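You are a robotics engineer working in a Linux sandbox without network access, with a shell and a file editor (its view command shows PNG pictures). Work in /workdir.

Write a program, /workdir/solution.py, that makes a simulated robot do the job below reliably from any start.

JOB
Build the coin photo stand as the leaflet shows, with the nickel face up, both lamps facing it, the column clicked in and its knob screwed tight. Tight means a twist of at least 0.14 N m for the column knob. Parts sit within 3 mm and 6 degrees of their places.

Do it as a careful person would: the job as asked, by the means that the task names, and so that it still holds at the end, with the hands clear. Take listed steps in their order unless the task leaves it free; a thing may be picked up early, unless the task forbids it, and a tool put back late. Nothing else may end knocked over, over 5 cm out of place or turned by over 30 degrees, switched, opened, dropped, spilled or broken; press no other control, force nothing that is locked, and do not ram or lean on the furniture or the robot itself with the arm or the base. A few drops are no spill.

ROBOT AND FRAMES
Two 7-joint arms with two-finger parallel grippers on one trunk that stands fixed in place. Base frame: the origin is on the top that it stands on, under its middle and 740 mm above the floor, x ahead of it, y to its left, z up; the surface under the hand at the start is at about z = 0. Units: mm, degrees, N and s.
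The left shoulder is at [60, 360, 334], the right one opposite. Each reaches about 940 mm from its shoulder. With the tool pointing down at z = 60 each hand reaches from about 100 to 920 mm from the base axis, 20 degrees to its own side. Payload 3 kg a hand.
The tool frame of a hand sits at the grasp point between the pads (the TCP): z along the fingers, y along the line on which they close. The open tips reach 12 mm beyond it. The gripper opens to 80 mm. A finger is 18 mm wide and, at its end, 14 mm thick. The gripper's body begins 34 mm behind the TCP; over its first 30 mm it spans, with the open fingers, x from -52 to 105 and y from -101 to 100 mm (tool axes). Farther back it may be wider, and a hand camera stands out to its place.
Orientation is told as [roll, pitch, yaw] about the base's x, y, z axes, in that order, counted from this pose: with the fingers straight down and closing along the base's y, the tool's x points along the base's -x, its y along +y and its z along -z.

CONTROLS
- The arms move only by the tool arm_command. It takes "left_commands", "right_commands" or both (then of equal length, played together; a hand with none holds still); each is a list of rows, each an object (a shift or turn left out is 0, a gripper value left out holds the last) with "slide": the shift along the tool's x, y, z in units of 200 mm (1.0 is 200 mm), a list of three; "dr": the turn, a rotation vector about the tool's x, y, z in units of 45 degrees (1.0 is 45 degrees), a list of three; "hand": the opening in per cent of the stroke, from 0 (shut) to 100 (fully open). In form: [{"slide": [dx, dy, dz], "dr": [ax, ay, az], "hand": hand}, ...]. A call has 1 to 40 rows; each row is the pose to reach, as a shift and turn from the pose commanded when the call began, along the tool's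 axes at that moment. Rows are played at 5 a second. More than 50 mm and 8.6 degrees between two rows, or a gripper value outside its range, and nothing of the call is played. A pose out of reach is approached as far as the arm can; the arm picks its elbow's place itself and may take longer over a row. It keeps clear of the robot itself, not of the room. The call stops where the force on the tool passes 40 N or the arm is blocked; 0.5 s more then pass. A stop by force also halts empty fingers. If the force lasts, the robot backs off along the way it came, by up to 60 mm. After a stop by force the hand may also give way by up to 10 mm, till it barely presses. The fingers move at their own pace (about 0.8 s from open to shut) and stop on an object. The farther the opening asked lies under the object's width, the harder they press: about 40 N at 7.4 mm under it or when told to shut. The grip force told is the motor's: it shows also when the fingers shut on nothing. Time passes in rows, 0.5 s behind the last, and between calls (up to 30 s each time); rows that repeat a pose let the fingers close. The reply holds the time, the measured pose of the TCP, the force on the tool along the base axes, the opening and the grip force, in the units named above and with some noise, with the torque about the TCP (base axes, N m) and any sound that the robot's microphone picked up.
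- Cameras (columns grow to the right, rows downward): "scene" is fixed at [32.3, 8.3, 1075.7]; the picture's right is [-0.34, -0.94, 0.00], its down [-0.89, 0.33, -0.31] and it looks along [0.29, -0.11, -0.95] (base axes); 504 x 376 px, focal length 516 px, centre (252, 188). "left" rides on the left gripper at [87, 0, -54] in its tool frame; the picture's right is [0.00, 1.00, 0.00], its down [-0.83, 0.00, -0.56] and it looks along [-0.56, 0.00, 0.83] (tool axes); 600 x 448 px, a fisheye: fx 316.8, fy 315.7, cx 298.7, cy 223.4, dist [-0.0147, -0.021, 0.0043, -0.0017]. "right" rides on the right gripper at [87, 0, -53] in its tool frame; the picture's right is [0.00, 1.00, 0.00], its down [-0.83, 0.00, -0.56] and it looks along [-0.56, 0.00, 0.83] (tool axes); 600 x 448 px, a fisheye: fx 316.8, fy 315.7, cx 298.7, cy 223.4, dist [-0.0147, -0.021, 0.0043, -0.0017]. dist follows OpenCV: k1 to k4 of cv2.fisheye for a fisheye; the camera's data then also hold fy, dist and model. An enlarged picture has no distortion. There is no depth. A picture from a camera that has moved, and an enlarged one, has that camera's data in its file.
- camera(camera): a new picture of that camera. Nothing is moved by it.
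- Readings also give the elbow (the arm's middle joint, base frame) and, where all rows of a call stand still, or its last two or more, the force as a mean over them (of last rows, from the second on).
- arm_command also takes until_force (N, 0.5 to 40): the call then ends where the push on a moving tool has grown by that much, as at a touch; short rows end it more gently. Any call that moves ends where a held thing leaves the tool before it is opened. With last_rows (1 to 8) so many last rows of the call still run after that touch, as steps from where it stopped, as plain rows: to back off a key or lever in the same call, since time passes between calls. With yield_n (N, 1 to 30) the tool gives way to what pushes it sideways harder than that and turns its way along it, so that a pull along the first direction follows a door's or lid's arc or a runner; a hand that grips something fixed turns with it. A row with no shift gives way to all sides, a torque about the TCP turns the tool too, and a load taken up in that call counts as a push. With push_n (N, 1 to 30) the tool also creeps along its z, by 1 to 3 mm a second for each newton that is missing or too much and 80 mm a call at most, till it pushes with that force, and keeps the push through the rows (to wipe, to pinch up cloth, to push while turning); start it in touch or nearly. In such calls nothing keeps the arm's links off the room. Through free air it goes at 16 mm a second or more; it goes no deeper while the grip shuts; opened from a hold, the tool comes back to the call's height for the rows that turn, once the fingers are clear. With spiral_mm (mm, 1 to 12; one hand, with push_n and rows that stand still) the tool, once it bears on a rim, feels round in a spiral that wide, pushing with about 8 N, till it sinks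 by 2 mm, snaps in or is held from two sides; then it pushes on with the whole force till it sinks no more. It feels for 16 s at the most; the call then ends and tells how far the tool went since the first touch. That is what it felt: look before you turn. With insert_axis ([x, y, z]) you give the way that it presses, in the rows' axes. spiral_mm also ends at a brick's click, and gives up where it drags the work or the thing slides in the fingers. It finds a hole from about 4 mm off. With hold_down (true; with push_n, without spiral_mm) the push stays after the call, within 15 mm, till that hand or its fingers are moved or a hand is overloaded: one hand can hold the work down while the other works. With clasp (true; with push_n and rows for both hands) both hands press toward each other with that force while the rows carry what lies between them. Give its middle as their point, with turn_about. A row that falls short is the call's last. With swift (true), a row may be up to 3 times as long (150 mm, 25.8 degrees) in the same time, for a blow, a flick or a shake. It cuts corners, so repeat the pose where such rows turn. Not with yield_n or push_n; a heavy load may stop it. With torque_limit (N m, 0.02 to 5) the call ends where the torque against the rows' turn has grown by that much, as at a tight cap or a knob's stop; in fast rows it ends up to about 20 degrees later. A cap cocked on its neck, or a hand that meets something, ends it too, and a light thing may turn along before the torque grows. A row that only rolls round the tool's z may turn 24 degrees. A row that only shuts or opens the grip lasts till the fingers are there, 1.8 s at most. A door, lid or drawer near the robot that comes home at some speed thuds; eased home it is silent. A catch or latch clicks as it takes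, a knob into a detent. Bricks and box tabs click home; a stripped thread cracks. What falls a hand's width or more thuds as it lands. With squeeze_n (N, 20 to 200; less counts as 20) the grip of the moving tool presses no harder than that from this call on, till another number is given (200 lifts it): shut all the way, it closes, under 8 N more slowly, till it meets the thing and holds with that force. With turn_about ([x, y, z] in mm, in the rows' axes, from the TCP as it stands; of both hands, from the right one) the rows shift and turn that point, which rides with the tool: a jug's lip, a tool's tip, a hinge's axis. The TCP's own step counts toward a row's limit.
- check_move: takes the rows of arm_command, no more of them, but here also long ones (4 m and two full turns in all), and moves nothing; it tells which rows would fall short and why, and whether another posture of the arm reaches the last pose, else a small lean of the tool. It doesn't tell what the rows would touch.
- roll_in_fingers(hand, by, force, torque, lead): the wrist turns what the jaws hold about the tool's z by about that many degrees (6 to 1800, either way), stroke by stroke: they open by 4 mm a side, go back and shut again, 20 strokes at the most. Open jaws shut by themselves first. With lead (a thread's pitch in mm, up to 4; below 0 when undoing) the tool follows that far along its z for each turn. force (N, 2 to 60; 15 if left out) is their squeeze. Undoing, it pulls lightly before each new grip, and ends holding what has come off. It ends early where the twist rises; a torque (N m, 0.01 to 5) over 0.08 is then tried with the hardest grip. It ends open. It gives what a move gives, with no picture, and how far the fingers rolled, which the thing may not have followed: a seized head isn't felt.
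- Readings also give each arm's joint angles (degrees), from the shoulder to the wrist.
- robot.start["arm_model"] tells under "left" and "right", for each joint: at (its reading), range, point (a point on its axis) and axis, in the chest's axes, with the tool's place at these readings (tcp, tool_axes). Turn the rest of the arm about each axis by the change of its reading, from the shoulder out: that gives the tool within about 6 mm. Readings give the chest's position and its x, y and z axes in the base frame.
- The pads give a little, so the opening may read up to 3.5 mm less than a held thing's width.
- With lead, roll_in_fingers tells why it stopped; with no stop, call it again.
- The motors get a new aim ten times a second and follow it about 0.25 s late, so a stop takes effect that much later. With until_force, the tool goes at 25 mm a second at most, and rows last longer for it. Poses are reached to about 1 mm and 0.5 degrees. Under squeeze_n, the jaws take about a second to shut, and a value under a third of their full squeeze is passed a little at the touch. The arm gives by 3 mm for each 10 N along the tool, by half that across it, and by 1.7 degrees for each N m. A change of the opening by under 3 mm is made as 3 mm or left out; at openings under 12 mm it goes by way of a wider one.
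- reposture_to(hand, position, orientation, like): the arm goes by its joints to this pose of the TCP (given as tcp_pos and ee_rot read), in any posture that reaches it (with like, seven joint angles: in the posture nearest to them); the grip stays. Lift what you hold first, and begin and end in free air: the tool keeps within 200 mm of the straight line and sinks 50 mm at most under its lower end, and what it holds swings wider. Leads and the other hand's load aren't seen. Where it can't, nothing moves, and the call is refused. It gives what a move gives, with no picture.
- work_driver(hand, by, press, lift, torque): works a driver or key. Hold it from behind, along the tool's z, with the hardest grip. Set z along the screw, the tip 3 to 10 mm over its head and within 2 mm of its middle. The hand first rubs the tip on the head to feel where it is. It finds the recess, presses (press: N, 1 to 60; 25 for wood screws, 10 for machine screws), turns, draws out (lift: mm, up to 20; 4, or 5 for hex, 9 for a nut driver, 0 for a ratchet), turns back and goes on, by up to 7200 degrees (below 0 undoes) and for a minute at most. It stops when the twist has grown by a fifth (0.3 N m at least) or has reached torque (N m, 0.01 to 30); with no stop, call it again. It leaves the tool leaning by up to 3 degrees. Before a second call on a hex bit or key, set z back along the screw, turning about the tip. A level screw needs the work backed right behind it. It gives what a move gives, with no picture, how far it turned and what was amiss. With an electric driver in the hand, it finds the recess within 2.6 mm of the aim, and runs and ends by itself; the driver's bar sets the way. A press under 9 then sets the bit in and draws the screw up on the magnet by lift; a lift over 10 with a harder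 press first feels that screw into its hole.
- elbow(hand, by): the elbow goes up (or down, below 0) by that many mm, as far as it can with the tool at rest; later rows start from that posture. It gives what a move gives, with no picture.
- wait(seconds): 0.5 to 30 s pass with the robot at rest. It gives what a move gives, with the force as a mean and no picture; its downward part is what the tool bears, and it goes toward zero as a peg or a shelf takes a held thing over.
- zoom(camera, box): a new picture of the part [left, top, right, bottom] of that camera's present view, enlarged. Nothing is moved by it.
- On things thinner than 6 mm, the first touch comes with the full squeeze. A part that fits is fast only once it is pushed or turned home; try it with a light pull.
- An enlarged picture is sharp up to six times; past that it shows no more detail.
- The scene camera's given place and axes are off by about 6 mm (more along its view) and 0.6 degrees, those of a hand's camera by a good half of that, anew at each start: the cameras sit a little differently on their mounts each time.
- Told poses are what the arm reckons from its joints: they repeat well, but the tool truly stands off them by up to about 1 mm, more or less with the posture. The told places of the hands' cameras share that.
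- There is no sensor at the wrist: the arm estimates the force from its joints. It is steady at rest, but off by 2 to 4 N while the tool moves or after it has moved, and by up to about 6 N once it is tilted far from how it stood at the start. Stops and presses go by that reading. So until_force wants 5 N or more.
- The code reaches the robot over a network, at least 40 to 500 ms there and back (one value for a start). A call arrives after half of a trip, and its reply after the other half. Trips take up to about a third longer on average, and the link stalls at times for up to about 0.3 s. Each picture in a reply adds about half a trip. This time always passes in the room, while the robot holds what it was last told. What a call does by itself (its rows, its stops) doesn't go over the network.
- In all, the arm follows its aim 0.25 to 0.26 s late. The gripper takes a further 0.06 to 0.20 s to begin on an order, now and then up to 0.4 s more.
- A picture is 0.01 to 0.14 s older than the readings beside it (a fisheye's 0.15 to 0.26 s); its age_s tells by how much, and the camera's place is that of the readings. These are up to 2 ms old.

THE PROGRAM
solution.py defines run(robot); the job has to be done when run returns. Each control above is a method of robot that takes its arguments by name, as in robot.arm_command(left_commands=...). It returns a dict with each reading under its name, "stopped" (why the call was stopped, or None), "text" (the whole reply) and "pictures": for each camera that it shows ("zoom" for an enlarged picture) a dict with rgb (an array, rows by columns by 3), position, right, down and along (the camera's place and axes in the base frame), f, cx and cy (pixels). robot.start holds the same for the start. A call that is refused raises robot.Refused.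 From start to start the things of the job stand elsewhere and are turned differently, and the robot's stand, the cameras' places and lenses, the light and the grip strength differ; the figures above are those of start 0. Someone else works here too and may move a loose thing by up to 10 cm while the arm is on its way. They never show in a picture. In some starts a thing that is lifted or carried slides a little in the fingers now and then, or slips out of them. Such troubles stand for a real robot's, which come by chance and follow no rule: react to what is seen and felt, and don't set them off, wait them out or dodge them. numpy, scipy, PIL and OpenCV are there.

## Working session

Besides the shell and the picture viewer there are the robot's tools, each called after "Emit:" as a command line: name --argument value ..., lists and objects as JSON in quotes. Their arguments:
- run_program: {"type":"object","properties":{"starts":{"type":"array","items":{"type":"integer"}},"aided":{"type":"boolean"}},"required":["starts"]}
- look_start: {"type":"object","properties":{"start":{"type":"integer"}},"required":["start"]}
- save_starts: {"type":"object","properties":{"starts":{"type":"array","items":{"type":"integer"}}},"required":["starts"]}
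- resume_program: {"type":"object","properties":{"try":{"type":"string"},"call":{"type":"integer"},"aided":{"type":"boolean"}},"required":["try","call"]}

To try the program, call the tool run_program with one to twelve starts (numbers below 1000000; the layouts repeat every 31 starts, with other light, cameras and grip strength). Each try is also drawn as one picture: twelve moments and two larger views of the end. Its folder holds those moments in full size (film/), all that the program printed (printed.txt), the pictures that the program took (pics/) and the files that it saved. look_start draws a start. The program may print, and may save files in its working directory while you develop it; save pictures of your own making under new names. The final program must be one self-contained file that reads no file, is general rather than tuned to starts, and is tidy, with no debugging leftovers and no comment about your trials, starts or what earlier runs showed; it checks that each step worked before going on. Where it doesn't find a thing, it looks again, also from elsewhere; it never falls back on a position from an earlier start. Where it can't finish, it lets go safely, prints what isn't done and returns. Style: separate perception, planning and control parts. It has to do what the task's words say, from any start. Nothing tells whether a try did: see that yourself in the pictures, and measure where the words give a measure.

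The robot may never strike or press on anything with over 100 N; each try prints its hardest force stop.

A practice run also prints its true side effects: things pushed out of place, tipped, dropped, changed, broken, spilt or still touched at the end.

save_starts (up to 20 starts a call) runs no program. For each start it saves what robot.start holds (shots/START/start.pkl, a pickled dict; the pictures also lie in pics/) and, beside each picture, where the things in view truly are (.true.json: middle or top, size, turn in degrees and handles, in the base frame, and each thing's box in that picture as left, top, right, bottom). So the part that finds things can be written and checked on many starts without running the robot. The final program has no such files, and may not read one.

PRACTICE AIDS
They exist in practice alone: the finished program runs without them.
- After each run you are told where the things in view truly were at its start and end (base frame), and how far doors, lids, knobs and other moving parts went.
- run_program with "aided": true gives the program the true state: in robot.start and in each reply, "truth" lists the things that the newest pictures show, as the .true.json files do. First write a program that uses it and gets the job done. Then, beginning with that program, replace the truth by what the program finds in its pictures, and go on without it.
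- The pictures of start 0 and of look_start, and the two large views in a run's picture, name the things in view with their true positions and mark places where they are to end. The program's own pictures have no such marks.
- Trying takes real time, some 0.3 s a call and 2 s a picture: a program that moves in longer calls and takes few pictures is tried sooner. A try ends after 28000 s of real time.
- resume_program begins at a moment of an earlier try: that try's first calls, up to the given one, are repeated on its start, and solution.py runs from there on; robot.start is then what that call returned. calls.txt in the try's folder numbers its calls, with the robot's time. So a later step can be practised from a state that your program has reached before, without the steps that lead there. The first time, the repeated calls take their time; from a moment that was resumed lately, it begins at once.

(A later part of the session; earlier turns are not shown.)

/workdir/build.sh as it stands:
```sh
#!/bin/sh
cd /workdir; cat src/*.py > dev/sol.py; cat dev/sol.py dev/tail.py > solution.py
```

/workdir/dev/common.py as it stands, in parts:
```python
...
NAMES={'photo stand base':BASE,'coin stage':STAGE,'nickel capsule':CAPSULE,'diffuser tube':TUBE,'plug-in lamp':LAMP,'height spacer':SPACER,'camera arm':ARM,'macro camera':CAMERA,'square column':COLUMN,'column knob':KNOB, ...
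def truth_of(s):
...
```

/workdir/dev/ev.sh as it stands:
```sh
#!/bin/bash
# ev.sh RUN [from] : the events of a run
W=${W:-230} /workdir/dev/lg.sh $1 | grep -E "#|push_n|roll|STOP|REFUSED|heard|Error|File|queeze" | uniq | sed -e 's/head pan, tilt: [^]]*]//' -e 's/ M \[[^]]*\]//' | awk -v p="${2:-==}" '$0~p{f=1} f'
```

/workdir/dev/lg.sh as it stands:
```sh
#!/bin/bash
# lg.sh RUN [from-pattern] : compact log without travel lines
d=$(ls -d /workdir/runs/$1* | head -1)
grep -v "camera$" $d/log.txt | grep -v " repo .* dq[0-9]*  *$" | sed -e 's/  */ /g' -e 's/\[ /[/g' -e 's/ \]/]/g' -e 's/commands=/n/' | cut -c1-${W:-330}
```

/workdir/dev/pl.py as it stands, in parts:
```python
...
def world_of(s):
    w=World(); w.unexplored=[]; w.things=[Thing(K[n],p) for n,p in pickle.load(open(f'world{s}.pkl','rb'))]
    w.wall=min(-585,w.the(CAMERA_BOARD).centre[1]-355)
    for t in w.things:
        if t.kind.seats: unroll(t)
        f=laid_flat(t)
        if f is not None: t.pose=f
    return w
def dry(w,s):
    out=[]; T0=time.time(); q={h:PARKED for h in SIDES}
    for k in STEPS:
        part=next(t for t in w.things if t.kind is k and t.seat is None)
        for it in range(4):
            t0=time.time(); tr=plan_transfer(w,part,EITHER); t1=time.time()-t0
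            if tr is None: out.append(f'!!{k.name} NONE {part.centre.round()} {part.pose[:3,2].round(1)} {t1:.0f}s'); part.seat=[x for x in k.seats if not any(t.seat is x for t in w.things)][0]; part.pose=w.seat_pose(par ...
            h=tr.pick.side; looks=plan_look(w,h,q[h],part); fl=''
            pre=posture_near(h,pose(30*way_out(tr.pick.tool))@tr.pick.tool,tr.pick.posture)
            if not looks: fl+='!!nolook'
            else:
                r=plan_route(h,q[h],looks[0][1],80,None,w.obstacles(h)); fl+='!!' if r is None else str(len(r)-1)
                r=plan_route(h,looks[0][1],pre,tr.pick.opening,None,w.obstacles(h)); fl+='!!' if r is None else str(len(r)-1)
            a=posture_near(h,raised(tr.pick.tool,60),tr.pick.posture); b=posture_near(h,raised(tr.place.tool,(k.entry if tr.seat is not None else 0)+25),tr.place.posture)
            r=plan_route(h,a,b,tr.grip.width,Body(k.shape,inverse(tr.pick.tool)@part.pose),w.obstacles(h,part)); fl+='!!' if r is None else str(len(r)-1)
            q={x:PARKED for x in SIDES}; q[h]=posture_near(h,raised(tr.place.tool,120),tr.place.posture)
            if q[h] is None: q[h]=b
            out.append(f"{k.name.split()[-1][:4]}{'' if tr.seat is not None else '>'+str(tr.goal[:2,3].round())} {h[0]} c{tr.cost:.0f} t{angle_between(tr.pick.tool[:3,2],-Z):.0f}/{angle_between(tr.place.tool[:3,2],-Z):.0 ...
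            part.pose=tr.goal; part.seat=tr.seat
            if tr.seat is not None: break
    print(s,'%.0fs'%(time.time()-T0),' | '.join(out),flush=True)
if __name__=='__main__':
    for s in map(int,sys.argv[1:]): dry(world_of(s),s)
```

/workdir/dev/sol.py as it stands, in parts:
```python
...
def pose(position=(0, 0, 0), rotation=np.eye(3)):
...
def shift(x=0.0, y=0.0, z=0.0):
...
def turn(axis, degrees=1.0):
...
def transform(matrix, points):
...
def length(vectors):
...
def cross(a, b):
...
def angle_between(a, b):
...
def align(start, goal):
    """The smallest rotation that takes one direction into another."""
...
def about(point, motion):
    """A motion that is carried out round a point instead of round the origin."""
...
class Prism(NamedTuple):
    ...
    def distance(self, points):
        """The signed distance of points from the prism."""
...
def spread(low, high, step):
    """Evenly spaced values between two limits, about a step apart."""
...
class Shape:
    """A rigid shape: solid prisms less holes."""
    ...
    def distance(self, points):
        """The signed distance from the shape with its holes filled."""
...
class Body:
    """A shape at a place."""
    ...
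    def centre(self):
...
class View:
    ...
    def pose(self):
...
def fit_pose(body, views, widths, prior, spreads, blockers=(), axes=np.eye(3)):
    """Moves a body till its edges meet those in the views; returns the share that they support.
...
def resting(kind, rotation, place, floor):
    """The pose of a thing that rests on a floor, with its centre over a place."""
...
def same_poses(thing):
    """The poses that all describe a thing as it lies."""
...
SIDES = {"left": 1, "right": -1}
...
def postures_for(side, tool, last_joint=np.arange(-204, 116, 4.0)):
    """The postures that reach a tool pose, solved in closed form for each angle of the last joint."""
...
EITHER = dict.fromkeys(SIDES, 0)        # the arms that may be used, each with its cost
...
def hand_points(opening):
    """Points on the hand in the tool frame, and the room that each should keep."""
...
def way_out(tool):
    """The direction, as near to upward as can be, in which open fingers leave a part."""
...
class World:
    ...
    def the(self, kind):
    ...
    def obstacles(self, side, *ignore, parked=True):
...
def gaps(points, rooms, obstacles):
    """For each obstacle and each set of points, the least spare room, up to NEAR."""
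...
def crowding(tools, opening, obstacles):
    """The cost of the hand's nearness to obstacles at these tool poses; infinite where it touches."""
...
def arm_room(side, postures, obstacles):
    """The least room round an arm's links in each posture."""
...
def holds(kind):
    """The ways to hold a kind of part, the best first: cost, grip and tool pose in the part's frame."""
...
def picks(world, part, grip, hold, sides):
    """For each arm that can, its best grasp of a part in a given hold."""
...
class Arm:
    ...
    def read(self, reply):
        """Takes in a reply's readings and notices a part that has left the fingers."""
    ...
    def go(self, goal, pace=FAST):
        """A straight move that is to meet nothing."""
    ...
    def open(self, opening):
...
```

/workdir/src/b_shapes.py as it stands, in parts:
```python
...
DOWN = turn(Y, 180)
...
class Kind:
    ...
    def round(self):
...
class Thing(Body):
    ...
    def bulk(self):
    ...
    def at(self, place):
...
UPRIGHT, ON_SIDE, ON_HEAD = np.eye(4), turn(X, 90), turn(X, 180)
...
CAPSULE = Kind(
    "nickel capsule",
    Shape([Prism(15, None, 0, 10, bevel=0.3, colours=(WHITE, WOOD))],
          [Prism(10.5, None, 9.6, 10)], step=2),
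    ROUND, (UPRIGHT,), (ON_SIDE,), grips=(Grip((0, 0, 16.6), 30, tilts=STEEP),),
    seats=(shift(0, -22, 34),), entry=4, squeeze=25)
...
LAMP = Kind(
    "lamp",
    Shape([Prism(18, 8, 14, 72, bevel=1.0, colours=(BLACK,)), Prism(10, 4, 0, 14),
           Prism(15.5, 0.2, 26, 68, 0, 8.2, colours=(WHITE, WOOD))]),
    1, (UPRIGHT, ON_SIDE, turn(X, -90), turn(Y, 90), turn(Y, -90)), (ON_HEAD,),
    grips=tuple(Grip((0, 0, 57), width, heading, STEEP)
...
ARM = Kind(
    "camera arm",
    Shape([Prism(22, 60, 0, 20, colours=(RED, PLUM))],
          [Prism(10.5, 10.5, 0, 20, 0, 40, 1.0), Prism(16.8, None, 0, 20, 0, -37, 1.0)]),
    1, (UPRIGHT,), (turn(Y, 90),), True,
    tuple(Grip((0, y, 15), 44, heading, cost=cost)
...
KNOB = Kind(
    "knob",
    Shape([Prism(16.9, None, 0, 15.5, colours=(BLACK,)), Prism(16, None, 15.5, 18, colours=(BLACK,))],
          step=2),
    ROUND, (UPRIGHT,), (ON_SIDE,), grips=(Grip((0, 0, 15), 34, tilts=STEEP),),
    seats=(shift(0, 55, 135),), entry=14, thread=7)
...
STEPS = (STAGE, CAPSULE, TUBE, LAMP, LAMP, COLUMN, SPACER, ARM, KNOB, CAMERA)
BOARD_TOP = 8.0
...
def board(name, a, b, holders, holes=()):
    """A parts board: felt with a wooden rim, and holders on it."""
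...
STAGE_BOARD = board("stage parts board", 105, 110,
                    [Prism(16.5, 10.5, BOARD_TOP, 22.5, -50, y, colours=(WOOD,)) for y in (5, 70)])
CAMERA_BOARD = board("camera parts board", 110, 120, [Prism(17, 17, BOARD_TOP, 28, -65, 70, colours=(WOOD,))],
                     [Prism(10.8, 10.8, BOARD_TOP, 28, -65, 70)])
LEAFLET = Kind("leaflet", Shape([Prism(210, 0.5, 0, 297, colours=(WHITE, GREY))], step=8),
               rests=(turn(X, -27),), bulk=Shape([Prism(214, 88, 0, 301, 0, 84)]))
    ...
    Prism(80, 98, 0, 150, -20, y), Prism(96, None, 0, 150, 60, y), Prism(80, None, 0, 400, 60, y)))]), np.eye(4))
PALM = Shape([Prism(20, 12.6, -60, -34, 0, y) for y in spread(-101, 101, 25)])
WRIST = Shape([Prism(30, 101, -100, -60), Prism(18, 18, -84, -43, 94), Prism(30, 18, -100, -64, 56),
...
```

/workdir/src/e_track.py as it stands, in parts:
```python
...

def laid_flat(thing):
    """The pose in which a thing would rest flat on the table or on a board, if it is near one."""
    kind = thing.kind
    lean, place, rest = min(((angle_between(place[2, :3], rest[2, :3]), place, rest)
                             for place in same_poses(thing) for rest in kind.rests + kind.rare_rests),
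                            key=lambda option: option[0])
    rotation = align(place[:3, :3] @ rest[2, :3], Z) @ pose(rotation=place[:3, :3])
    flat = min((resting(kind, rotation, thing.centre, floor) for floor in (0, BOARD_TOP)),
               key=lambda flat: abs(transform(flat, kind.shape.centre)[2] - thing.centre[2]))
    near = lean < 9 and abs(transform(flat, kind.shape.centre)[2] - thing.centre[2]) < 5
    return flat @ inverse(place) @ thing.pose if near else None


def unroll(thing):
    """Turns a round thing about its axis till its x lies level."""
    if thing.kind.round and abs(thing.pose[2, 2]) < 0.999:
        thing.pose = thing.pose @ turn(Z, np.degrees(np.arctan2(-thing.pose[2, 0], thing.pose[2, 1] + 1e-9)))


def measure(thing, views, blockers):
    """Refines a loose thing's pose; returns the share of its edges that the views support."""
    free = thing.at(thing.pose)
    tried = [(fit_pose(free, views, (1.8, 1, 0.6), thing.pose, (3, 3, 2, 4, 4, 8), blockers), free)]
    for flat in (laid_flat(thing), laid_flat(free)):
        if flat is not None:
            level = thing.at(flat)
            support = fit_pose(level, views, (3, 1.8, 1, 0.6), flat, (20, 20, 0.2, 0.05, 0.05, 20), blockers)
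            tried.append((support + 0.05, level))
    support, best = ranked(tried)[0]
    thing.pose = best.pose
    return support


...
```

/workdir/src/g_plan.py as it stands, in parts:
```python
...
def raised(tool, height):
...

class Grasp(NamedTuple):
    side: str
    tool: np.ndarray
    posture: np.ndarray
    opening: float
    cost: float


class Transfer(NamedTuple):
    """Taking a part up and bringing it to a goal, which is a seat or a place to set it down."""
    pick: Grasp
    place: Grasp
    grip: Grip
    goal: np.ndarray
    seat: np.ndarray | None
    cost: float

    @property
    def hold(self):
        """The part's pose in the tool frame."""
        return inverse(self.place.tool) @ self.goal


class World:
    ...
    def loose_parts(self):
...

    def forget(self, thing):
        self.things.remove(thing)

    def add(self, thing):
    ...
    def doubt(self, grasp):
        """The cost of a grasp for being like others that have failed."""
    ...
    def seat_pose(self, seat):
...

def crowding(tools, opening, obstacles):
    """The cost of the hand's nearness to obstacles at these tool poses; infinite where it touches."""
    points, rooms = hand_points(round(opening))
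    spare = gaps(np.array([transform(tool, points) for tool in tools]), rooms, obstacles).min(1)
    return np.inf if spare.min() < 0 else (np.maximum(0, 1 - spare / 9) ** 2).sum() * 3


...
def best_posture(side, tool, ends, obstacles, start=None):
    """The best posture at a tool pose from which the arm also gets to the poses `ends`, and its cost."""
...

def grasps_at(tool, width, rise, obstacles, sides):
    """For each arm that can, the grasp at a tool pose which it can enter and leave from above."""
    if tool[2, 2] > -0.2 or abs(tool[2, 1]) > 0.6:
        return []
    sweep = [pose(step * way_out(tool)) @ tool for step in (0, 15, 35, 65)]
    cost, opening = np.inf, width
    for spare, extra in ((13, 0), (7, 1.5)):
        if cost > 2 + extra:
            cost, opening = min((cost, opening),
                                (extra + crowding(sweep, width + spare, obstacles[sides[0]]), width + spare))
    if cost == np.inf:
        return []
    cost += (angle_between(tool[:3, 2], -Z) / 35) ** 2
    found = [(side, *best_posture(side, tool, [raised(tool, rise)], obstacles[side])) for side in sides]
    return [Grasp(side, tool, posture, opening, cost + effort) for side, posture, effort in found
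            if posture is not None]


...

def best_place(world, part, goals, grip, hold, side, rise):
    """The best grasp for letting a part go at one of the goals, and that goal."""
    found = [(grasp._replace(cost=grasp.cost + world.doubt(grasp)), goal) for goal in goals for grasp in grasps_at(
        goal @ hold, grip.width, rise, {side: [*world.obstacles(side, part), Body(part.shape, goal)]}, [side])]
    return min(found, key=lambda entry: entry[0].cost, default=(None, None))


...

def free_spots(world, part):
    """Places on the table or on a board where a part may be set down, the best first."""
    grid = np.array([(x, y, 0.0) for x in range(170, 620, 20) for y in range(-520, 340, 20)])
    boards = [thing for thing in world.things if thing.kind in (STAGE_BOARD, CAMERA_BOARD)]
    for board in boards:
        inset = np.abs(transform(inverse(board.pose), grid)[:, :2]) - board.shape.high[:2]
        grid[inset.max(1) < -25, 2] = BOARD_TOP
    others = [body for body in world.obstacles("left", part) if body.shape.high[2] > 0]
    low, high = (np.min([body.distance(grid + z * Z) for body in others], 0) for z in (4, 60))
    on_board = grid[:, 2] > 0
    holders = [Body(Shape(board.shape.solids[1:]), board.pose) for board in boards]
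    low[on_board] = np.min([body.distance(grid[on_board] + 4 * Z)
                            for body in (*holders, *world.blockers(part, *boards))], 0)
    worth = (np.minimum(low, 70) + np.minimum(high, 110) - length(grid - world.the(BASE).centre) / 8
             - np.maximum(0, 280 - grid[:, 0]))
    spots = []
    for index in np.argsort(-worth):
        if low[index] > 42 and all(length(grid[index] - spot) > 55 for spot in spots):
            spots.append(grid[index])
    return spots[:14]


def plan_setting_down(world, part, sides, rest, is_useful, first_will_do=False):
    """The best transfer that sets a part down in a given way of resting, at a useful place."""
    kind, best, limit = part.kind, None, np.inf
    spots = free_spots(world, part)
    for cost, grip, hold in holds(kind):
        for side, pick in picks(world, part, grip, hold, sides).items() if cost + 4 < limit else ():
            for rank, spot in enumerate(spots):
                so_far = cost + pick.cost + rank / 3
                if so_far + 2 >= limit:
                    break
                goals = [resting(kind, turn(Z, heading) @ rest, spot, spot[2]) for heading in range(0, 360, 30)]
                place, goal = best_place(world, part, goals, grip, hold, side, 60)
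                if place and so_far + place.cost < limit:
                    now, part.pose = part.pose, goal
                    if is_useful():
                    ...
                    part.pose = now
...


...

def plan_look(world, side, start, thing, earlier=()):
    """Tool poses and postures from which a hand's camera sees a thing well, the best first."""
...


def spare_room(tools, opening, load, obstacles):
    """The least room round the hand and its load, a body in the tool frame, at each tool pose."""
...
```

```bash
cd /workdir/dev && export OMP_NUM_THREADS=1 && cat > why.py <<'E'
from pl import *
def why(w,part,n=6):
    obs=w.obstacles('left'); names=['table','back','shelf','wall']+['foot%d'%i for i in range(7)]+['arm']+[t.kind.name for t in w.things]
    out=[]
    for cost,grip,hold in holds(part.kind):
        for P in same_poses(part):
            T=P@hold
            if T[2,2]>-0.2 or abs(T[2,1])>0.6: continue
            pts,rooms=hand_points(round(grip.width+7))
            sweep=[pose(step*way_out(T))@T for step in (0,15,35,65)]
            g=gaps(np.array([transform(t,pts) for t in sweep]),rooms,obs).min(1)
            out.append((g.min(),cost,angle_between(hold[:3,2],-Z),angle_between(T[:3,2],-Z),T[:3,3],T[:3,0],{names[i]:round(g[i],1) for i in np.argsort(g)[:3]}))
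    out.sort(key=lambda e:-e[0])
    print(part.kind.name,part.centre,part.pose[:3,2],len(out))
    for e in out[:n]: print('  %.1f c%.1f parttilt %.0f worldtilt %.0f'%e[:4],*e[4:])
if __name__=='__main__':
  for s,k,i in ((9,CAPSULE,0),(13,CAPSULE,0),(4,ARM,0),(6,LAMP,0),(6,KNOB,0)):
    w=world_of(s)
    for t in list(w.things):
        if t.kind.seats and STEPS.index(t.kind)<STEPS.index(k): w.things.remove(t)
    print(s); p=[t for t in w.things if t.kind is k][i]; why(w,p)
    for b in w.things:
        if b.kind in (STAGE_BOARD,CAMERA_BOARD,LEAFLET) and b.bulk.distance(p.centre)<60: print('   ',b.kind.name,transform(inverse(b.pose),p.centre),b.bulk.shape.high)
    print('   truth',[ (e['centre'],e.get('size'),e.get('turned')) for e in truth_of(s) if NAMES[e['name']] is k])
E
python3 why.py
```

```text
9
nickel capsule [217.27 381.59   8.53] [-0.37  0.01  0.93] 206
  3.5 c5.0 parttilt 30 worldtilt 8 [212.93 381.67  19.29] [ 0.99 -0.02 -0.14] {'nickel capsule': np.float64(3.5), 'stage parts board': np.float64(5.2), 'table': np.float64(6.1)}
  1.0 c5.0 parttilt 30 worldtilt 10 [212.93 381.67  19.29] [ 0.96 -0.24 -0.15] {'stage parts board': np.float64(1.0), 'table': np.float64(3.0), 'nickel capsule': np.float64(3.5)}
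  0.3 c5.0 parttilt 30 worldtilt 10 [212.93 381.67  19.29] [ 0.97  0.21 -0.15] {'stage parts board': np.float64(0.3), 'table': np.float64(3.0), 'nickel capsule': np.float64(3.5)}
  -0.0 c5.0 parttilt 30 worldtilt 15 [212.93 381.67  19.29] [ 0.87 -0.45 -0.18] {'table': np.float64(-0.0), 'foot2': np.float64(0.7), 'stage parts board': np.float64(1.5)}
  -0.0 c5.0 parttilt 30 worldtilt 15 [212.93 381.67  19.29] [ 0.89  0.42 -0.18] {'table': np.float64(-0.0), 'stage parts board': np.float64(1.5), 'nickel capsule': np.float64(3.5)}
  -2.6 c5.0 parttilt 30 worldtilt 21 [212.93 381.67  19.29] [ 0.77  0.6  -0.23] {'table': np.float64(-2.6), 'stage parts board': np.float64(2.8), 'nickel capsule': np.float64(3.5)}
    stage parts board [ -88.43 -118.13    8.53] [105.  110.   22.5]
   truth [([217.0, 383.0, 10.0], [30.0, 30.0, 10.0], None)]
13
nickel capsule [305.56 312.8   13.17] [ 0.12 -0.11  0.99] 216
  -0.5 c0.0 parttilt 0 worldtilt 9 [306.9  311.49  24.62] [-0.25 -0.96 -0.08] {'stage parts board': np.float64(-0.5), 'diffuser tube': np.float64(2.8), 'nickel capsule': np.float64(3.5)}
  -1.2 c2.5 parttilt 15 worldtilt 13 [306.9  311.49  24.62] [-0.21 -0.96  0.18] {'stage parts board': np.float64(-1.2), 'lamp': np.float64(-0.9), 'nickel capsule': np.float64(3.5)}
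  -1.5 c2.5 parttilt 15 worldtilt 11 [306.9  311.49  24.62] [ 0.99 -0.01  0.14] {'lamp': np.float64(-1.5), 'stage parts board': np.float64(-0.2), 'diffuser tube': np.float64(2.0)}
  -1.5 c2.5 parttilt 15 worldtilt 11 [306.9  311.49  24.62] [-0.99  0.01 -0.14] {'lamp': np.float64(-1.5), 'stage parts board': np.float64(-0.2), 'diffuser tube': np.float64(2.0)}
  -1.6 c5.0 parttilt 30 worldtilt 24 [306.9  311.49  24.62] [-0.92  0.04 -0.39] {'stage parts board': np.float64(-1.6), 'nickel capsule': np.float64(3.5), 'diffuser tube': np.float64(4.3)}
  -1.6 c5.0 parttilt 30 worldtilt 24 [306.9  311.49  24.62] [ 0.92 -0.04  0.39] {'stage parts board': np.float64(-1.6), 'nickel capsule': np.float64(3.5), 'diffuser tube': np.float64(4.3)}
    stage parts board [-27.41 -22.11  13.17] [105.  110.   22.5]
   truth [([306.0, 313.0, 13.0], [30.0, 30.0, 10.0], None)]
4
camera arm [ 205.52 -336.61   14.9 ] [-0.24 -0.01  0.97] 66
  -36.6 c8.8 parttilt 30 worldtilt 33 [ 198.8  -291.79   31.14] [ 0.07  0.87 -0.49] {'foot5': np.float64(-36.6), 'foot6': np.float64(-22.4), 'foot4': np.float64(-2.2)}
  -36.6 c8.8 parttilt 30 worldtilt 33 [ 198.8  -291.79   31.14] [-0.07 -0.87  0.49] {'foot5': np.float64(-36.6), 'foot6': np.float64(-22.4), 'foot4': np.float64(-2.2)}
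  -38.3 c8.0 parttilt 30 worldtilt 33 [ 199.74 -293.76   27.8 ] [ 0.07  0.87 -0.49] {'foot5': np.float64(-38.3), 'foot6': np.float64(-24.2), 'foot4': np.float64(-3.8)}
  -38.3 c8.0 parttilt 30 worldtilt 33 [ 199.74 -293.76   27.8 ] [-0.07 -0.87  0.49] {'foot5': np.float64(-38.3), 'foot6': np.float64(-24.2), 'foot4': np.float64(-3.8)}
  -40.3 c7.0 parttilt 30 worldtilt 33 [ 200.92 -296.23   23.61] [ 0.07  0.87 -0.49] {'foot5': np.float64(-40.3), 'foot6': np.float64(-26.4), 'table': np.float64(-7.9)}
  -40.3 c7.0 parttilt 30 worldtilt 33 [ 200.92 -296.23   23.61] [-0.07 -0.87  0.49] {'foot5': np.float64(-40.3), 'foot6': np.float64(-26.4), 'foot4': np.float64(-4.0)}
    camera parts board [ -87.89 -128.52   14.9 ] [110. 120.  28.]
   truth [([205.0, -335.0, 16.0], [44.0, 120.0, 20.0], None)]
6
lamp [516.93 129.8   18.  ] [ 1.    0.04 -0.  ] 42
  -34.1 c6.0 parttilt 90 worldtilt 0 [537.91 130.86  23.  ] [ 1.    0.04 -0.  ] {'leaflet': np.float64(-34.1), 'lamp': np.float64(3.1), 'table': np.float64(11.0)}
  -34.1 c6.0 parttilt 90 worldtilt 0 [537.91 130.86  23.  ] [-1.   -0.04  0.  ] {'leaflet': np.float64(-34.1), 'lamp': np.float64(3.1), 'table': np.float64(11.0)}
  -34.1 c7.0 parttilt 90 worldtilt 0 [537.91 130.86  28.  ] [ 1.    0.04 -0.  ] {'leaflet': np.float64(-34.1), 'lamp': np.float64(3.1), 'table': np.float64(16.0)}
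  -34.1 c7.0 parttilt 90 worldtilt 0 [537.91 130.86  28.  ] [-1.   -0.04  0.  ] {'leaflet': np.float64(-34.1), 'lamp': np.float64(3.1), 'table': np.float64(16.0)}
  -34.1 c7.8 parttilt 90 worldtilt 0 [537.91 130.86  32.  ] [ 1.    0.04 -0.  ] {'leaflet': np.float64(-34.1), 'lamp': np.float64(3.1), 'table': np.float64(20.0)}
  -34.1 c7.8 parttilt 90 worldtilt 0 [537.91 130.86  32.  ] [-1.   -0.04  0.  ] {'leaflet': np.float64(-34.1), 'lamp': np.float64(3.1), 'table': np.float64(20.0)}
   truth [([277.0, 240.0, 36.0], [36.0, 16.0, 72.0], None), ([518.0, 132.0, 18.0], [36.0, 16.0, 72.0], None)]
6
knob [ 211.29 -480.71   12.76] [0.4  0.05 0.91] 428
  0.0 c6.0 parttilt 30 worldtilt 6 [ 213.2  -480.48   23.21] [-0.99 -0.12 -0.1 ] {'foot5': np.float64(0.0), 'camera parts board': np.float64(2.9), 'knob': np.float64(3.6)}
  -1.7 c5.0 parttilt 30 worldtilt 6 [ 213.71 -480.41   18.24] [-0.99 -0.12 -0.1 ] {'camera parts board': np.float64(-1.7), 'foot5': np.float64(0.5), 'knob': np.float64(3.6)}
  -3.0 c2.5 parttilt 15 worldtilt 9 [ 213.71 -480.41   18.24] [-0.98 -0.12  0.16] {'camera parts board': np.float64(-3.0), 'knob': np.float64(3.6), 'table': np.float64(5.0)}
  -3.6 c0.0 parttilt 0 worldtilt 24 [ 213.71 -480.41   18.24] [-0.91  0.15  0.39] {'camera parts board': np.float64(-3.6), 'table': np.float64(0.1), 'knob': np.float64(3.6)}
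  -3.6 c0.0 parttilt 0 worldtilt 24 [ 213.71 -480.41   18.24] [-0.91 -0.11  0.41] {'camera parts board': np.float64(-3.6), 'knob': np.float64(3.6), 'table': np.float64(3.6)}
  -3.6 c6.0 parttilt 60 worldtilt 45 [ 212.33 -483.67   21.77] [0.63 0.43 0.65] {'camera parts board': np.float64(-3.6), 'table': np.float64(-2.5), 'knob': np.float64(3.6)}
    camera parts board [  47.46 -125.34   12.76] [110. 120.  28.]
   truth [([211.0, -479.0, 17.0], [34.0, 34.0, 20.0], None)]
```

```bash
cd /workdir/dev && export OMP_NUM_THREADS=1 && cat > t5.py <<'E'
from why import *
w=world_of(9); p=w.the(CAPSULE)
for cost,grip,hold in holds(CAPSULE):
    print(cost,angle_between(hold[:3,2],-Z).round(),hold[:3,3],{k:round(v.cost,1) for k,v in picks(w,p,grip,hold,EITHER).items()})
    for P in same_poses(p):
        T=P@hold
        sweep = [pose(step * way_out(T)) @ T for step in (0, 15, 35, 65)]
        c=crowding(sweep,37,w.obstacles('right'))
        if c<np.inf:
            for side in SIDES:
                f=postures_for(side,T); print('   ',c,side,len(f),len(f) and arm_room(side,f,w.obstacles(side)).max())
E
python3 t5.py; cd ..; dev/ev.sh 017_start9 "== nickel" | cut -c1-220 | head -30
```

```text
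0.0 0.0 [ 0.   0.  16.6] {}
2.5 15.0 [ 0.   0.  16.6] {}
2.5 15.0 [ 0.   0.  16.6] {}
5.0 30.0 [ 0.   0.  16.6] {}
5.0 30.0 [ 0.   0.  16.6] {'right': np.float64(10.3)}
    4.845894946942424 left 39 25.0
    4.845894946942424 right 26 23.730021355703315
    1.943898694501632 left 29 25.0
    1.943898694501632 right 17 0.5877052823319104
    5.244784642857285 left 45 25.0
    5.244784642857285 right 14 -17.754151760067884
5.0 45.0 [ 0.   0.  16.6] {}
5.0 45.0 [ 0.   0.  16.6] {}
5.0 60.0 [ 0.   0.  16.6] {}
5.0 60.0 [ 0.   0.  16.6] {}
 # == nickel capsule 0
 # inspect 0.79 [-1.04 0.76 -0.49]
 # inspect 0.78 [-1.1 0.12 -1.16]
 # plan right 12.65 tilts 9.98 30.01 seat
 # inspect 0.81 [-1.8 -0.01 -0.88]
128 t209 arm_ r n4 queeze_n=25 [214. 381.7 35.7] [-5. -8. 167.] w 0.0 g 2.9 F [0.5 2.2 1.] 
 # SETBACK the fingers did not close on the nickel capsule
 # == nickel capsule 1
 # inspect 0.78 [-0.68 0.67 -1.17]
 # inspect 0.78 [-0.97 0.31 -1.34]
 # plan right 18.89 tilts 9.84 30.01 seat
 # SETBACK the arm finds no way there
 # == nickel capsule 2
 # inspect 0.77 [-0.81 0.23 -1.18]
 # inspect 0.75 [0.54 0.49 -0.93]
 # plan right 15.68 tilts 9.89 30.01 seat
 # inspect 0.81 [-2.15 0.09 -1.36]
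165 t270 arm_ r n4 queeze_n=25 [213.4 381.5 32.1] [-6. -7. 167.] w 0.0 g 2.0 F [-0.7 0.4 -0.1] 
 # SETBACK the fingers did not close on the nickel capsule
 # == nickel capsule 3
 # inspect 0.79 [-1. 0.79 -1.53]
 # inspect 0.78 [-1.1 0.51 -1.97]
 # plan right 19.01 tilts 55.56 74.99 seat
 # inspect 0.82 [0.85 -0.04 -1.88]
190 t312 arm_ r n4 queeze_n=25 [221.8 376.2 30.6] [19. 53. -13.] w 0.0 g 0.0 F [-1.3 1.6 -0.8] 
 # SETBACK the fingers did not close on the nickel capsule
 # == nickel capsule 4
 # inspect 0.77 [-0.33 0.19 -1.65]
 # inspect 0.79 [-0.75 0.16 -1.4]
 # plan left 18.62 tilts 53.24 75.0 seat
```

```bash
cd /workdir; dev/ev.sh 017_start10 | grep -E "==|plan|SETBACK|found|REFUSED|queeze|seated" | cut -c1-170
```

```text
 # == coin stage 0
 # plan left 4.54 tilts 0.0 0.11 seat
87 t145 arm_ l n4 queeze_n=40.0 [244.7 70.8 28.4] [0. 0. 150.] w 46.8 g 44.5 F [1.1 1.4 1.3] 
 # seated 0.76 [-0.04 -0.37 0.15 -0.27 0.78 -0.]
 # == nickel capsule 0
 # plan left 7.8 tilts 0.0 0.14 seat
124 t189 arm_ l n4 queeze_n=25 [319.1 230.7 17.1] [0. 0. 75.] w 28.3 g 25.5 F [1.2 -0.1 1.3] 
 # seated 0.82 [-0.35 -0.66 -0.55 0.19 -0.58 -0.]
 # == diffuser tube 0
 # plan left 1.05 tilts 0.01 0.08 seat
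161 t233 arm_ l n4 queeze_n=20 [346.5 33.7 38.5] [0. 0. -15.] w 56.0 g 17.5 F [1.6 0. 1.5] 
 # seated 0.74 [-0.47 -0.07 -0.19 -0.23 0.2 0.]
 # == lamp 0
 # plan left 16.27 tilts 15.0 75.0 [549.9 179.83 0.]
 # SETBACK the lamp is not where it was
 # == lamp 1
 # found lamp 0.7 [491.94 72.61 7.76] [0.95 -0.31 0.02]
 # plan right 5.56 tilts 0.01 0.05 seat
225 t323 arm_ r n4 queeze_n=60 [207.6 196.2 56.7] [0. 0. 170.] w 16.0 g 44.3 F [-0.3 -1.2 1.5] 
232 reposture_to REFUSED it found no way there; nothing moved {'position': [245.0, -99.0, 109.0], 'orientation': [-0.0, 0.0, -175.0], 'like': [-56.0, 31.0, 95.0, 165.0, -
 # SETBACK the arm finds no way there
 # == lamp 2
 # plan right 5.56 tilts 0.02 0.05 seat
260 t369 arm_ r n4 queeze_n=60 [208.3 196.7 57.2] [0. 0. 168.] w 16.0 g 44.1 F [0.1 -0.3 -0.4] 
267 reposture_to REFUSED it found no way there; nothing moved {'position': [245.0, -99.0, 110.0], 'orientation': [0.0, -0.0, -175.0], 'like': [-56.0, 32.0, 95.0, 165.0, -
 # SETBACK the arm finds no way there
 # == lamp 3
 # plan right 17.51 tilts 7.86 15.0 [568. 148.82 8.]
 # SETBACK the fingers met something
 # == lamp 4
 # plan right 19.97 tilts 0.02 0.0 [518.82 162. 8.]
339 t532 arm_ r n4 queeze_n=60 [513.2 65.5 12.3] [-0. 0. -18.] w 35.3 g 44.2 F [0.8 -1. -0.7] 
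 # == lamp 5
 # plan left 14.49 tilts 15.0 75.0 [549.9 179.83 0.]
376 t593 arm_ l n4 queeze_n=60 [570.8 192.4 21.3] [0. -15. -150.] w 35.0 g 43.7 F [1.3 0.6 0.8] 
 # == lamp 6
 # plan right 5.56 tilts 0.02 0.05 seat
410 t641 arm_ r n4 queeze_n=60 [208.3 196.9 57.1] [0. 0. 168.] w 16.0 g 44.3 F [-1.5 -0.2 -0.2] 
417 reposture_to REFUSED it found no way there; nothing moved {'position': [244.0, -98.0, 110.0], 'orientation': [-0.0, 0.0, -175.0], 'like': [-56.0, 31.0, 95.0, 165.0, -
 # SETBACK the arm finds no way there
 # == lamp 7
 # plan right 5.56 tilts 0.02 0.05 seat
445 t687 arm_ r n4 queeze_n=60 [209.1 197.9 57.4] [0. -0. 167.] w 16.0 g 44.0 F [-0.9 -0.9 0.] 
452 reposture_to REFUSED it found no way there; nothing moved {'position': [245.0, -98.0, 110.0], 'orientation': [0.0, -0.0, -175.0], 'like': [-56.0, 32.0, 94.0, 165.0, -
 # SETBACK the arm finds no way there
 # == lamp 8
 # plan right 5.56 tilts 0.02 0.05 seat
480 t732 arm_ r n4 queeze_n=60 [209.9 197.8 57.1] [0. 0. 166.] w 16.0 g 44.1 F [-0.9 -0.8 0.5] 
487 reposture_to REFUSED it found no way there; nothing moved {'position': [245.0, -99.0, 109.0], 'orientation': [-0.0, 0.0, -175.0], 'like': [-56.0, 32.0, 95.0, 165.0, -
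 # SETBACK the arm finds no way there
 # == lamp 9
 # plan left 0.86 tilts 0.02 0.05 seat
525 t798 arm_ l n4 queeze_n=60 [550.4 180. 57.5] [0. 0. 59.] w 36.1 g 44.0 F [1. 0.1 0.8] 
 # seated 0.82 [-0.05 0.43 -0.12 0.23 -0.26 -0.15]
 # == lamp 0
 # plan right 8.41 tilts 0.02 0.04 seat
570 t850 arm_ r n4 queeze_n=60 [210.7 198.2 57.5] [0. 0. -14.] w 16.0 g 44.3 F [-1.3 -1.4 -0.7] 
 # seated 0.75 [0.04 0.09 -0.36 0.24 -0.16 0.25]
 # == column 0
 # plan right 4.77 tilts 15.0 15.02 seat
614 t906 arm_ r n4 queeze_n=70 [387.3 -377.2 124.] [-0. 15. 11.] w 19.9 g 43.9 F [0.8 -0.3 0.1] 
 # seated 0.7 [-1.09 0.02 -1.91 -0.07 1.07 -0.26]
 # == spacer 0
 # plan right 15.62 tilts 15.0 74.97 seat
651 t946 arm_ r n4 queeze_n=40.0 [477.2 -442.2 29.6] [0. -15. -0.] w 31.4 g 44.5 F [-1.2 0.5 -0.3] 
 # seated 0.89 [-0.3 -0.25 -1.64 0.13 -0.1 -0.14]
 # == camera arm 0
 # plan left 5.15 tilts 0.01 0.04 seat
698 t1009 arm_ l n4 queeze_n=40.0 [313.4 -388.4 23.] [0. -0. 101.] w 43.4 g 44.4 F [0.6 1.1 0.7] 
 # seated 0.78 [1.81 1.19 -1.61 2.22 -0.02 -1.53]
 # == knob 0
 # plan right 12.03 tilts 30.0 30.0 [570. -480. 0.]
750 t1087 arm_ r n4 queeze_n=40.0 [227.3 -526. 27.9] [0. 30. -30.] w 32.8 g 44.1 F [-0.5 1. -1.1] 
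 # == knob 1
 # plan right 5.96 tilts 0.0 0.01 seat
779 t1122 arm_ r n4 queeze_n=40.0 [567.7 -481.9 15.7] [0. 0. 60.] w 32.8 g 43.9 F [0.8 0.9 -1.1] 
 # seated 0.68 [-0.41 -0.24 1.18 0.35 -0.12 -0.]
 # == macro camera 0
 # plan right 8.04 tilts 14.99 15.0 seat
820 t1341 arm_ r n4 queeze_n=40.0 [354.2 -532.9 72.4] [-0. 15. -30.] w 39.8 g 43.9 F [-1. -0.1 -0.1] 
 # seated 0.7 [-0.43 -0.33 -0.73 -0.32 0.5 -0.]
```

```bash
cd /workdir && export OMP_NUM_THREADS=1 && python3 - <<'E'
p='src/e_track.py'; s=open(p).read()
old=s[s.index('def laid_flat(thing):'):s.index('def unroll(thing):')]
new='''def settled(thing):
    """The nearest pose in which a thing rests flat on the table or on a board."""
    kind = thing.kind
    place, rest = min(itertools.product(same_poses(thing), kind.rests + kind.rare_rests),
                      key=lambda pair: angle_between(pair[0][2, :3], pair[1][2, :3]))
    rotation = align(place[:3, :3] @ rest[2, :3], Z) @ pose(rotation=place[:3, :3])
    flat = min((resting(kind, rotation, thing.centre, floor) for floor in (0, BOARD_TOP)),
               key=lambda flat: abs(transform(flat, kind.shape.centre)[2] - thing.centre[2]))
    return flat @ inverse(place) @ thing.pose


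def is_flat(thing, lean=9):
    flat = thing.at(settled(thing))
    return angle_between(flat.pose[2, :3], thing.pose[2, :3]) < lean and abs(flat.centre[2] - thing.centre[2]) < 5


'''
s=s.replace(old,new)
s=s.replace('''    for flat in (laid_flat(thing), laid_flat(free)):
        if flat is not None:
            level = thing.at(flat)
            support = fit_pose(level, views, (3, 1.8, 1, 0.6), flat, (20, 20, 0.2, 0.05, 0.05, 20), blockers)
            tried.append((support + 0.05, level))
''','''    for flat in map(settled, filter(is_flat, (thing, free))):
        level = thing.at(flat)
        support = fit_pose(level, views, (3, 1.8, 1, 0.6), flat, (20, 20, 0.2, 0.05, 0.05, 20), blockers)
        tried.append((support + 0.05, level))
''')
open(p,'w').write(s)

p='src/g_plan.py'; s=open(p).read()
old=s[s.index('def grasps_at('):s.index('def best_place(')]
new='''def points_down(tool):
    return tool[2, 2] < -0.2 and abs(tool[2, 1]) < 0.6


def tilt_cost(tools):
    return (angle_between(tools[..., :3, 2], -Z) / 35) ** 2


def grasps_at(tool, width, rise, obstacles, sides):
    """For each arm that can, the grasp at a tool pose which it can enter and leave from above."""
    if not points_down(tool):
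        return []
    sweep = [pose(step * way_out(tool)) @ tool for step in (0, 15, 35, 65)]
    cost, opening = np.inf, width
    for spare, extra in ((13, 0), (7, 1.5)):
        if cost > 2 + extra:
            cost, opening = min((cost, opening),
                                (extra + crowding(sweep, width + spare, obstacles[sides[0]]), width + spare))
    if cost == np.inf:
        return []
    found = [(side, *best_posture(side, tool, [raised(tool, rise)], obstacles[side])) for side in sides]
    return [Grasp(side, tool, posture, opening, cost + tilt_cost(tool) + effort) for side, posture, effort in found
            if posture is not None]


def contact(kind, grip, tool):
    """The points, one for each square mm, at which a finger's pad bears on a part."""
    pad = transform(tool, PAD + grip.width / 2 * Y)
    touched = pad[kind.shape.distance(pad) < 0.7]
    slips_off = kind.round and not (np.any(touched[:, 0] > 3) and np.any(touched[:, 0] < -3))
    return touched[:0] if slips_off else touched


@lru_cache
def usual_holds(kind):
    """The holds that suit the fitting of a kind of part, the best first."""
    found = []
    for grip in kind.grips:
        for tilt in grip.tilts:
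            for back in (0, 5, 10, 14) if abs(tilt) >= 30 else (0,):
                tool = pose(grip.point) @ turn(Z, grip.heading) @ DOWN @ turn(Y, tilt) @ shift(z=-back)
                if len(contact(kind, grip, tool)) >= 36:
                    found.append(Hold(grip.cost + min(abs(tilt), 30) / 6 + back / 5, grip.width, tool))
    return sorted(found, key=lambda hold: hold.cost)


@lru_cache
def all_holds(kind):
    """Holds all over a kind of part; they cost more the less they touch and the further off its middle."""
    found = []
    for grip in {grip.heading: grip for grip in kind.grips}.values():
        frame = turn(Z, grip.heading)
        corners = transform(inverse(frame), kind.shape.vertices)
        xs, zs = (spread(corners[:, axis].min(), corners[:, axis].max(), np.ptp(corners[:, axis]) / 7) for axis in (0, 2))
        for x, z, tilt in itertools.product(xs, zs, range(0, 360, 15)):
            tool = frame @ shift(x, 0, z) @ turn(Y, tilt) @ shift(z=-PAD[:, 2].max())
            touched = contact(kind, grip, tool)
            if len(touched) >= 32:
                lever = length(cross(touched.mean(0) - kind.shape.centre, tool[:3, 1]))
                found.append(Hold(200 / len(touched) + lever / 12, grip.width, tool))
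    return found


def approaches(part, hold):
    """The tool poses, with their costs, that lead to a hold. Closing fingers right a leaning part a little."""
    rolls = (0,) if is_flat(part, 4) else (0, 10, -10)
    tools = [(place @ hold.tool @ about(8 * Z, turn(X, roll)), abs(roll) / 4)
             for roll in rolls for place in same_poses(part)]
    return [(tool, cost) for tool, cost in tools if points_down(tool)]


def holds_with_room(world, part):
    """Of all holds of a part, the best ones among those for which the hand has room."""
    obstacles, found = world.obstacles("left"), []
    for hold in all_holds(part.kind):
        with suppress(ValueError):
            tools, costs = map(np.array, zip(*approaches(part, hold)))
            room = spare_room(tools, hold.width + 7, None, obstacles)
            found.append((hold.cost + (costs + tilt_cost(tools) + nearness(room))[room > 0].min(), hold))
    return [hold for _, hold in sorted(found, key=lambda entry: entry[0])[:60]]


def picks(world, part, hold, sides):
    """For each arm that can, its best grasp of a part in a given hold; the best first."""
    obstacles = {side: world.obstacles(side) for side in sides}
    found = sorted((grasp._replace(cost=grasp.cost + cost + sides[grasp.side] + world.doubt(grasp))
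                    for tool, cost in approaches(part, hold)
                    for grasp in grasps_at(tool, hold.width, 90, obstacles, list(sides))), key=lambda grasp: grasp.cost)
    return [grasp for index, grasp in enumerate(found)
            if grasp.cost < np.inf and all(grasp.side != better.side for better in found[:index])]


'''
s=s.replace(old,new)
old=s[s.index('def best_place('):s.index('def free_spots(')]
new='''def best_place(world, part, goals, hold, side, rise):
    """The best grasp for letting a part go at one of the goals, and that goal."""
    others = world.obstacles(side, part)
    found = [(grasp._replace(cost=grasp.cost + world.doubt(grasp)), goal) for goal in goals
             for grasp in grasps_at(goal @ hold.tool, hold.width, rise, {side: [*others, Body(part.shape, goal)]}, [side])]
    return min(found, key=lambda entry: entry[0].cost, default=(None, None))


def plan_fitting(world, part, sides, limit):
    """The best transfer of a part straight to a free seat, if one costs less than the limit."""
    kind, best = part.kind, None
    for hold in usual_holds(kind):
        camera_below = hold.tool[2, 0] < -0.6
        if hold.cost >= limit or camera_below or kind is KNOB and hold.tool[2, 2] > -0.999:
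            continue
        for pick in picks(world, part, hold, sides):
            for seat in world.free_seats(kind) if hold.cost + pick.cost < limit else ():
                goals = [world.seat_pose(seat) @ twin for twin in kind.twins]
                place, goal = best_place(world, part, goals, hold, pick.side, kind.entry + 45)
                if place and hold.cost + pick.cost + place.cost < limit:
                    limit = hold.cost + pick.cost + place.cost
                    best = Transfer(pick, place, hold, goal, seat, limit)
    return best


'''
s=s.replace(old,new)
old=s[s.index('def plan_setting_down('):s.index('def plan_look(')]
new='''def plan_setting_down(world, part, sides, holds, rest, is_useful, first_will_do=False):
    """The best transfer that sets a part down in a given way of resting, at a useful place."""
    kind, best, limit = part.kind, None, np.inf
    spots = free_spots(world, part)
    for hold in holds:
        for pick in picks(world, part, hold, sides) if hold.cost + 4 < limit else ():
            for rank, spot in enumerate(spots):
                so_far = hold.cost + pick.cost + rank / 3
                if so_far + 2 >= limit:
                    break
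                goals = [resting(kind, turn(Z, heading) @ rest, spot, spot[2]) for heading in range(0, 360, 30)]
                place, goal = best_place(world, part, goals, hold, pick.side, 60)
                if place and so_far + place.cost < limit:
                    now, part.pose = part.pose, settled(part.at(goal))
                    if is_useful():
                        limit = so_far + place.cost
                        best = Transfer(pick, place, hold, goal, None, limit)
                    part.pose = now
                    if best and first_will_do:
                        return best
    return best


def plan_usual(world, part, sides):
    """A part goes straight to its seat if a good grasp allows it; else it is first stood up or turned."""
    def fitting(arms=EITHER, limit=20):
        return plan_fitting(world, part, arms, limit)

    def standing(arms=EITHER):
        return plan_setting_down(world, part, arms, holds, UPRIGHT, fitting)

    kind, holds = part.kind, usual_holds(part.kind)
    height = abs(part.pose[2, 2]) if kind.reversible else part.pose[2, 2]
    lying = min((kind.rests + kind.rare_rests)[1:], key=lambda rest: abs(rest[2, 2]) - rest[2, :2] @ part.pose[2, :2])
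    return (height > -0.3 and (fitting(sides) or standing(sides))
            or height < 0.7 and plan_setting_down(world, part, sides, holds, lying, standing, True)
            or fitting(sides, np.inf))


def plan_moving(world, part, sides):
    """A transfer that takes a part, in any hold, from a tight place to a free one."""
    def is_useful():
        return plan_usual(world, part, EITHER)

    holds = holds_with_room(world, part)
    transfers = (plan_setting_down(world, part, sides, holds, pose(rotation=rest[:3, :3]), is_useful, True)
                 for rest in (settled(part), part.pose))
    return next(filter(None, transfers), None)


def plan_transfer(world, part, sides):
    return plan_usual(world, part, sides) or plan_moving(world, part, sides)


def in_the_way(world, part):
    """A loose part that has to be moved before another can be grasped, or None."""
    for other in sorted(world.loose_parts(), key=lambda other: other.distance(part.centre)):
        if other is not part and other.distance(part.centre) < 130:
            world.forget(other)
            helps = plan_transfer(world, part, EITHER)
            world.add(other)
            if helps:
                return other
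    return None


'''
s=s.replace(old,new)
s=s.replace('''class Transfer(NamedTuple):
    """Taking a part up and bringing it to a goal, which is a seat or a place to set it down."""
    pick: Grasp
    place: Grasp
    grip: Grip
    goal: np.ndarray
    seat: np.ndarray | None
    cost: float

    @property
    def hold(self):
        """The part's pose in the tool frame."""
        return inverse(self.place.tool) @ self.goal
''','''class Transfer(NamedTuple):
    """Taking a part up and bringing it to a goal, which is a seat or a place to set it down."""
    pick: Grasp
    place: Grasp
    hold: Hold
    goal: np.ndarray
    seat: np.ndarray | None
    cost: float
''')
s=s.replace('''class Grasp(NamedTuple):''','''class Hold(NamedTuple):
    """A way to hold a part, with the tool's pose in the part's frame."""
    cost: float
    width: float
    tool: np.ndarray


class Grasp(NamedTuple):
    """An arm at the place where it takes a part or lets it go."""''')
s=s.replace('''    def forget(self, thing):''','''    def free_seats(self, kind):
        return [seat for seat in kind.seats if not any(thing.seat is seat for thing in self.things)]

    def forget(self, thing):''')
s=s.replace('''def crowding(tools, opening, obstacles):''','''def nearness(room):
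    return 3 * np.maximum(0, 1 - room / 9) ** 2


def crowding(tools, opening, obstacles):''')
s=s.replace("(np.maximum(0, 1 - spare / 9) ** 2).sum() * 3","nearness(spare).sum()")
open(p,'w').write(s)

p='src/b_shapes.py'; s=open(p).read()
s=s.replace('''PALM = Shape(''','''PAD = np.array([(x, 0, z) for x in spread(-9, 9, 1) for z in spread(-8, 12, 1)])
PALM = Shape(''')
open(p,'w').write(s)

p='dev/pl.py'; s=open(p).read()
s=s.replace('''        f=laid_flat(t)
        if f is not None: t.pose=f''','''        if is_flat(t): t.pose=settled(t)''').replace('tr.grip.width','tr.hold.width').replace('inverse(tr.pick.tool)@part.pose','inverse(tr.hold.tool)').replace('part.pose=tr.goal; part.seat=tr.seat','part.pose=tr.goal if tr.seat is not None else settled(part.at(tr.goal)); part.seat=tr.seat')
s=s.replace("            if tr is None: out.append(","""            if tr is None:
                o=in_the_way(w,part); tr=o and plan_moving(w,o,EITHER)
                if tr: out.append(f'CLEAR {o.kind.name} c{tr.cost:.0f} {time.time()-t0:.0f}s'); o.pose=settled(o.at(tr.goal)); continue
            if tr is None: out.append(""")
open(p,'w').write(s)
E
./build.sh; cd dev; (python3 pl.py 9 13 5  > o1.txt 2>&1 &) ; timeout 550 python3 pl.py 4 6 12 > o2.txt 2>&1; sleep 10; cat o1.txt o2.txt
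```

```text
4 19s stag l c3 t0/0 r211 1+0s | caps r c6 t0/0 r211 1+1s | tube l c1 t0/0 r212 0+0s | lamp l c15 t60/30 r113 0+0s | lamp l c1 t0/0 r111 0+0s | colu l c3 t0/0 r121 0+0s | spac l c4 t0/0 r112 0+0s | arm>[550. 120.] l c19 t45/45 r127 9+2s | arm l c2 t0/0 r113 0+0s | knob r c7 t0/0 r212 0+1s | came r c5 t15/15 r122 1+0s
6 37s stag l c3 t0/0 r211 1+0s | caps r c10 t31/0 r232 3+1s | tube l c1 t0/0 r212 0+0s | lamp>[531. 211.] r c6 t30/30 r531 5+1s | lamp>[532. 149.] l c6 t0/0 r423 2+0s | lamp l c11 t60/30 r223 0+0s | lamp r c6 t15/15 r211 0+1s | colu l c4 t15/15 r511 0+1s | spac r c15 t15/75 r212 0+0s | arm l c4 t0/0 r323 0+1s | knob>[ 470. -240.] r c20 t13/15 r122 16+1s | knob l c4 t0/0 r222 0+1s | came r c6 t15/15 r222 1+0s
12 16s stag r c3 t0/0 r222 1+1s | caps r c10 t11/0 r122 2+0s | tube r c1 t0/0 r112 0+0s | lamp r c1 t0/0 r111 0+0s | lamp l c1 t0/0 r212 0+0s | colu l c1 t0/0 r121 0+0s | spac>[550. 240.] r c21 t15/75 r223 4+1s | spac l c3 t0/0 r313 0+0s | arm l c8 t15/15 r112 0+0s | knob>[550. 240.] l c10 t15/15 r132 3+0s | knob l c3 t0/0 r112 0+0s | came l c1 t0/0 r112 0+0s
```

```bash
cd /workdir/dev; sleep 45; cat o1.txt; ps aux | grep pl.py | head -3
```

```text
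9 110s stag r c3 t0/0 r212 1+1s | !!nickel capsule NONE [217. 382.   9.] [-0.4  0.   0.9] 53s | tube r c1 t0/0 r112 0+0s | lamp r c2 t0/0 r111 0+0s | lamp l c16 t60/30 r223 0+1s | colu l c2 t0/0 r122 0+0s | spac r c16 t15/75 r223 0+1s | arm l c3 t0/0 r211 0+1s | knob l c4 t0/0 r111 0+0s | came l c1 t0/0 r111 0+0s
13 6s stag r c3 t0/0 r211 0+1s | caps r c8 t5/0 r122 2+0s | tube r c1 t0/0 r112 0+0s | lamp l c3 t0/0 r221 0+0s | lamp r c1 t0/0 r322 0+1s | colu l c2 t0/0 r222 0+0s | spac l c4 t0/0 r112 0+0s | arm l c3 t0/0 r112 0+0s | knob l c4 t0/0 r112 0+0s | came l c1 t0/0 r111 0+0s
5 13s stag r c3 t0/0 r212 0+0s | caps>[ 330. -220.] l c14 t15/15 r113 4+0s | caps l c4 t0/0 r113 0+0s | tube r c1 t0/0 r212 0+0s | lamp r c1 t0/0 r111 0+0s | lamp r c12 t30/30 r233 0+0s | colu l c1 t0/0 r221 0+0s | spac l c4 t0/0 r112 0+0s | arm l c3 t0/0 r112 0+0s | knob>[370. 220.] l c12 t15/15 r112 3+0s | knob r c3 t0/0 r212 0+0s | came r c11 t25/60 r213 1+0s
agent     5115  0.0  0.0   4320  2580 ?        S    02:57   0:00 grep pl.py
```

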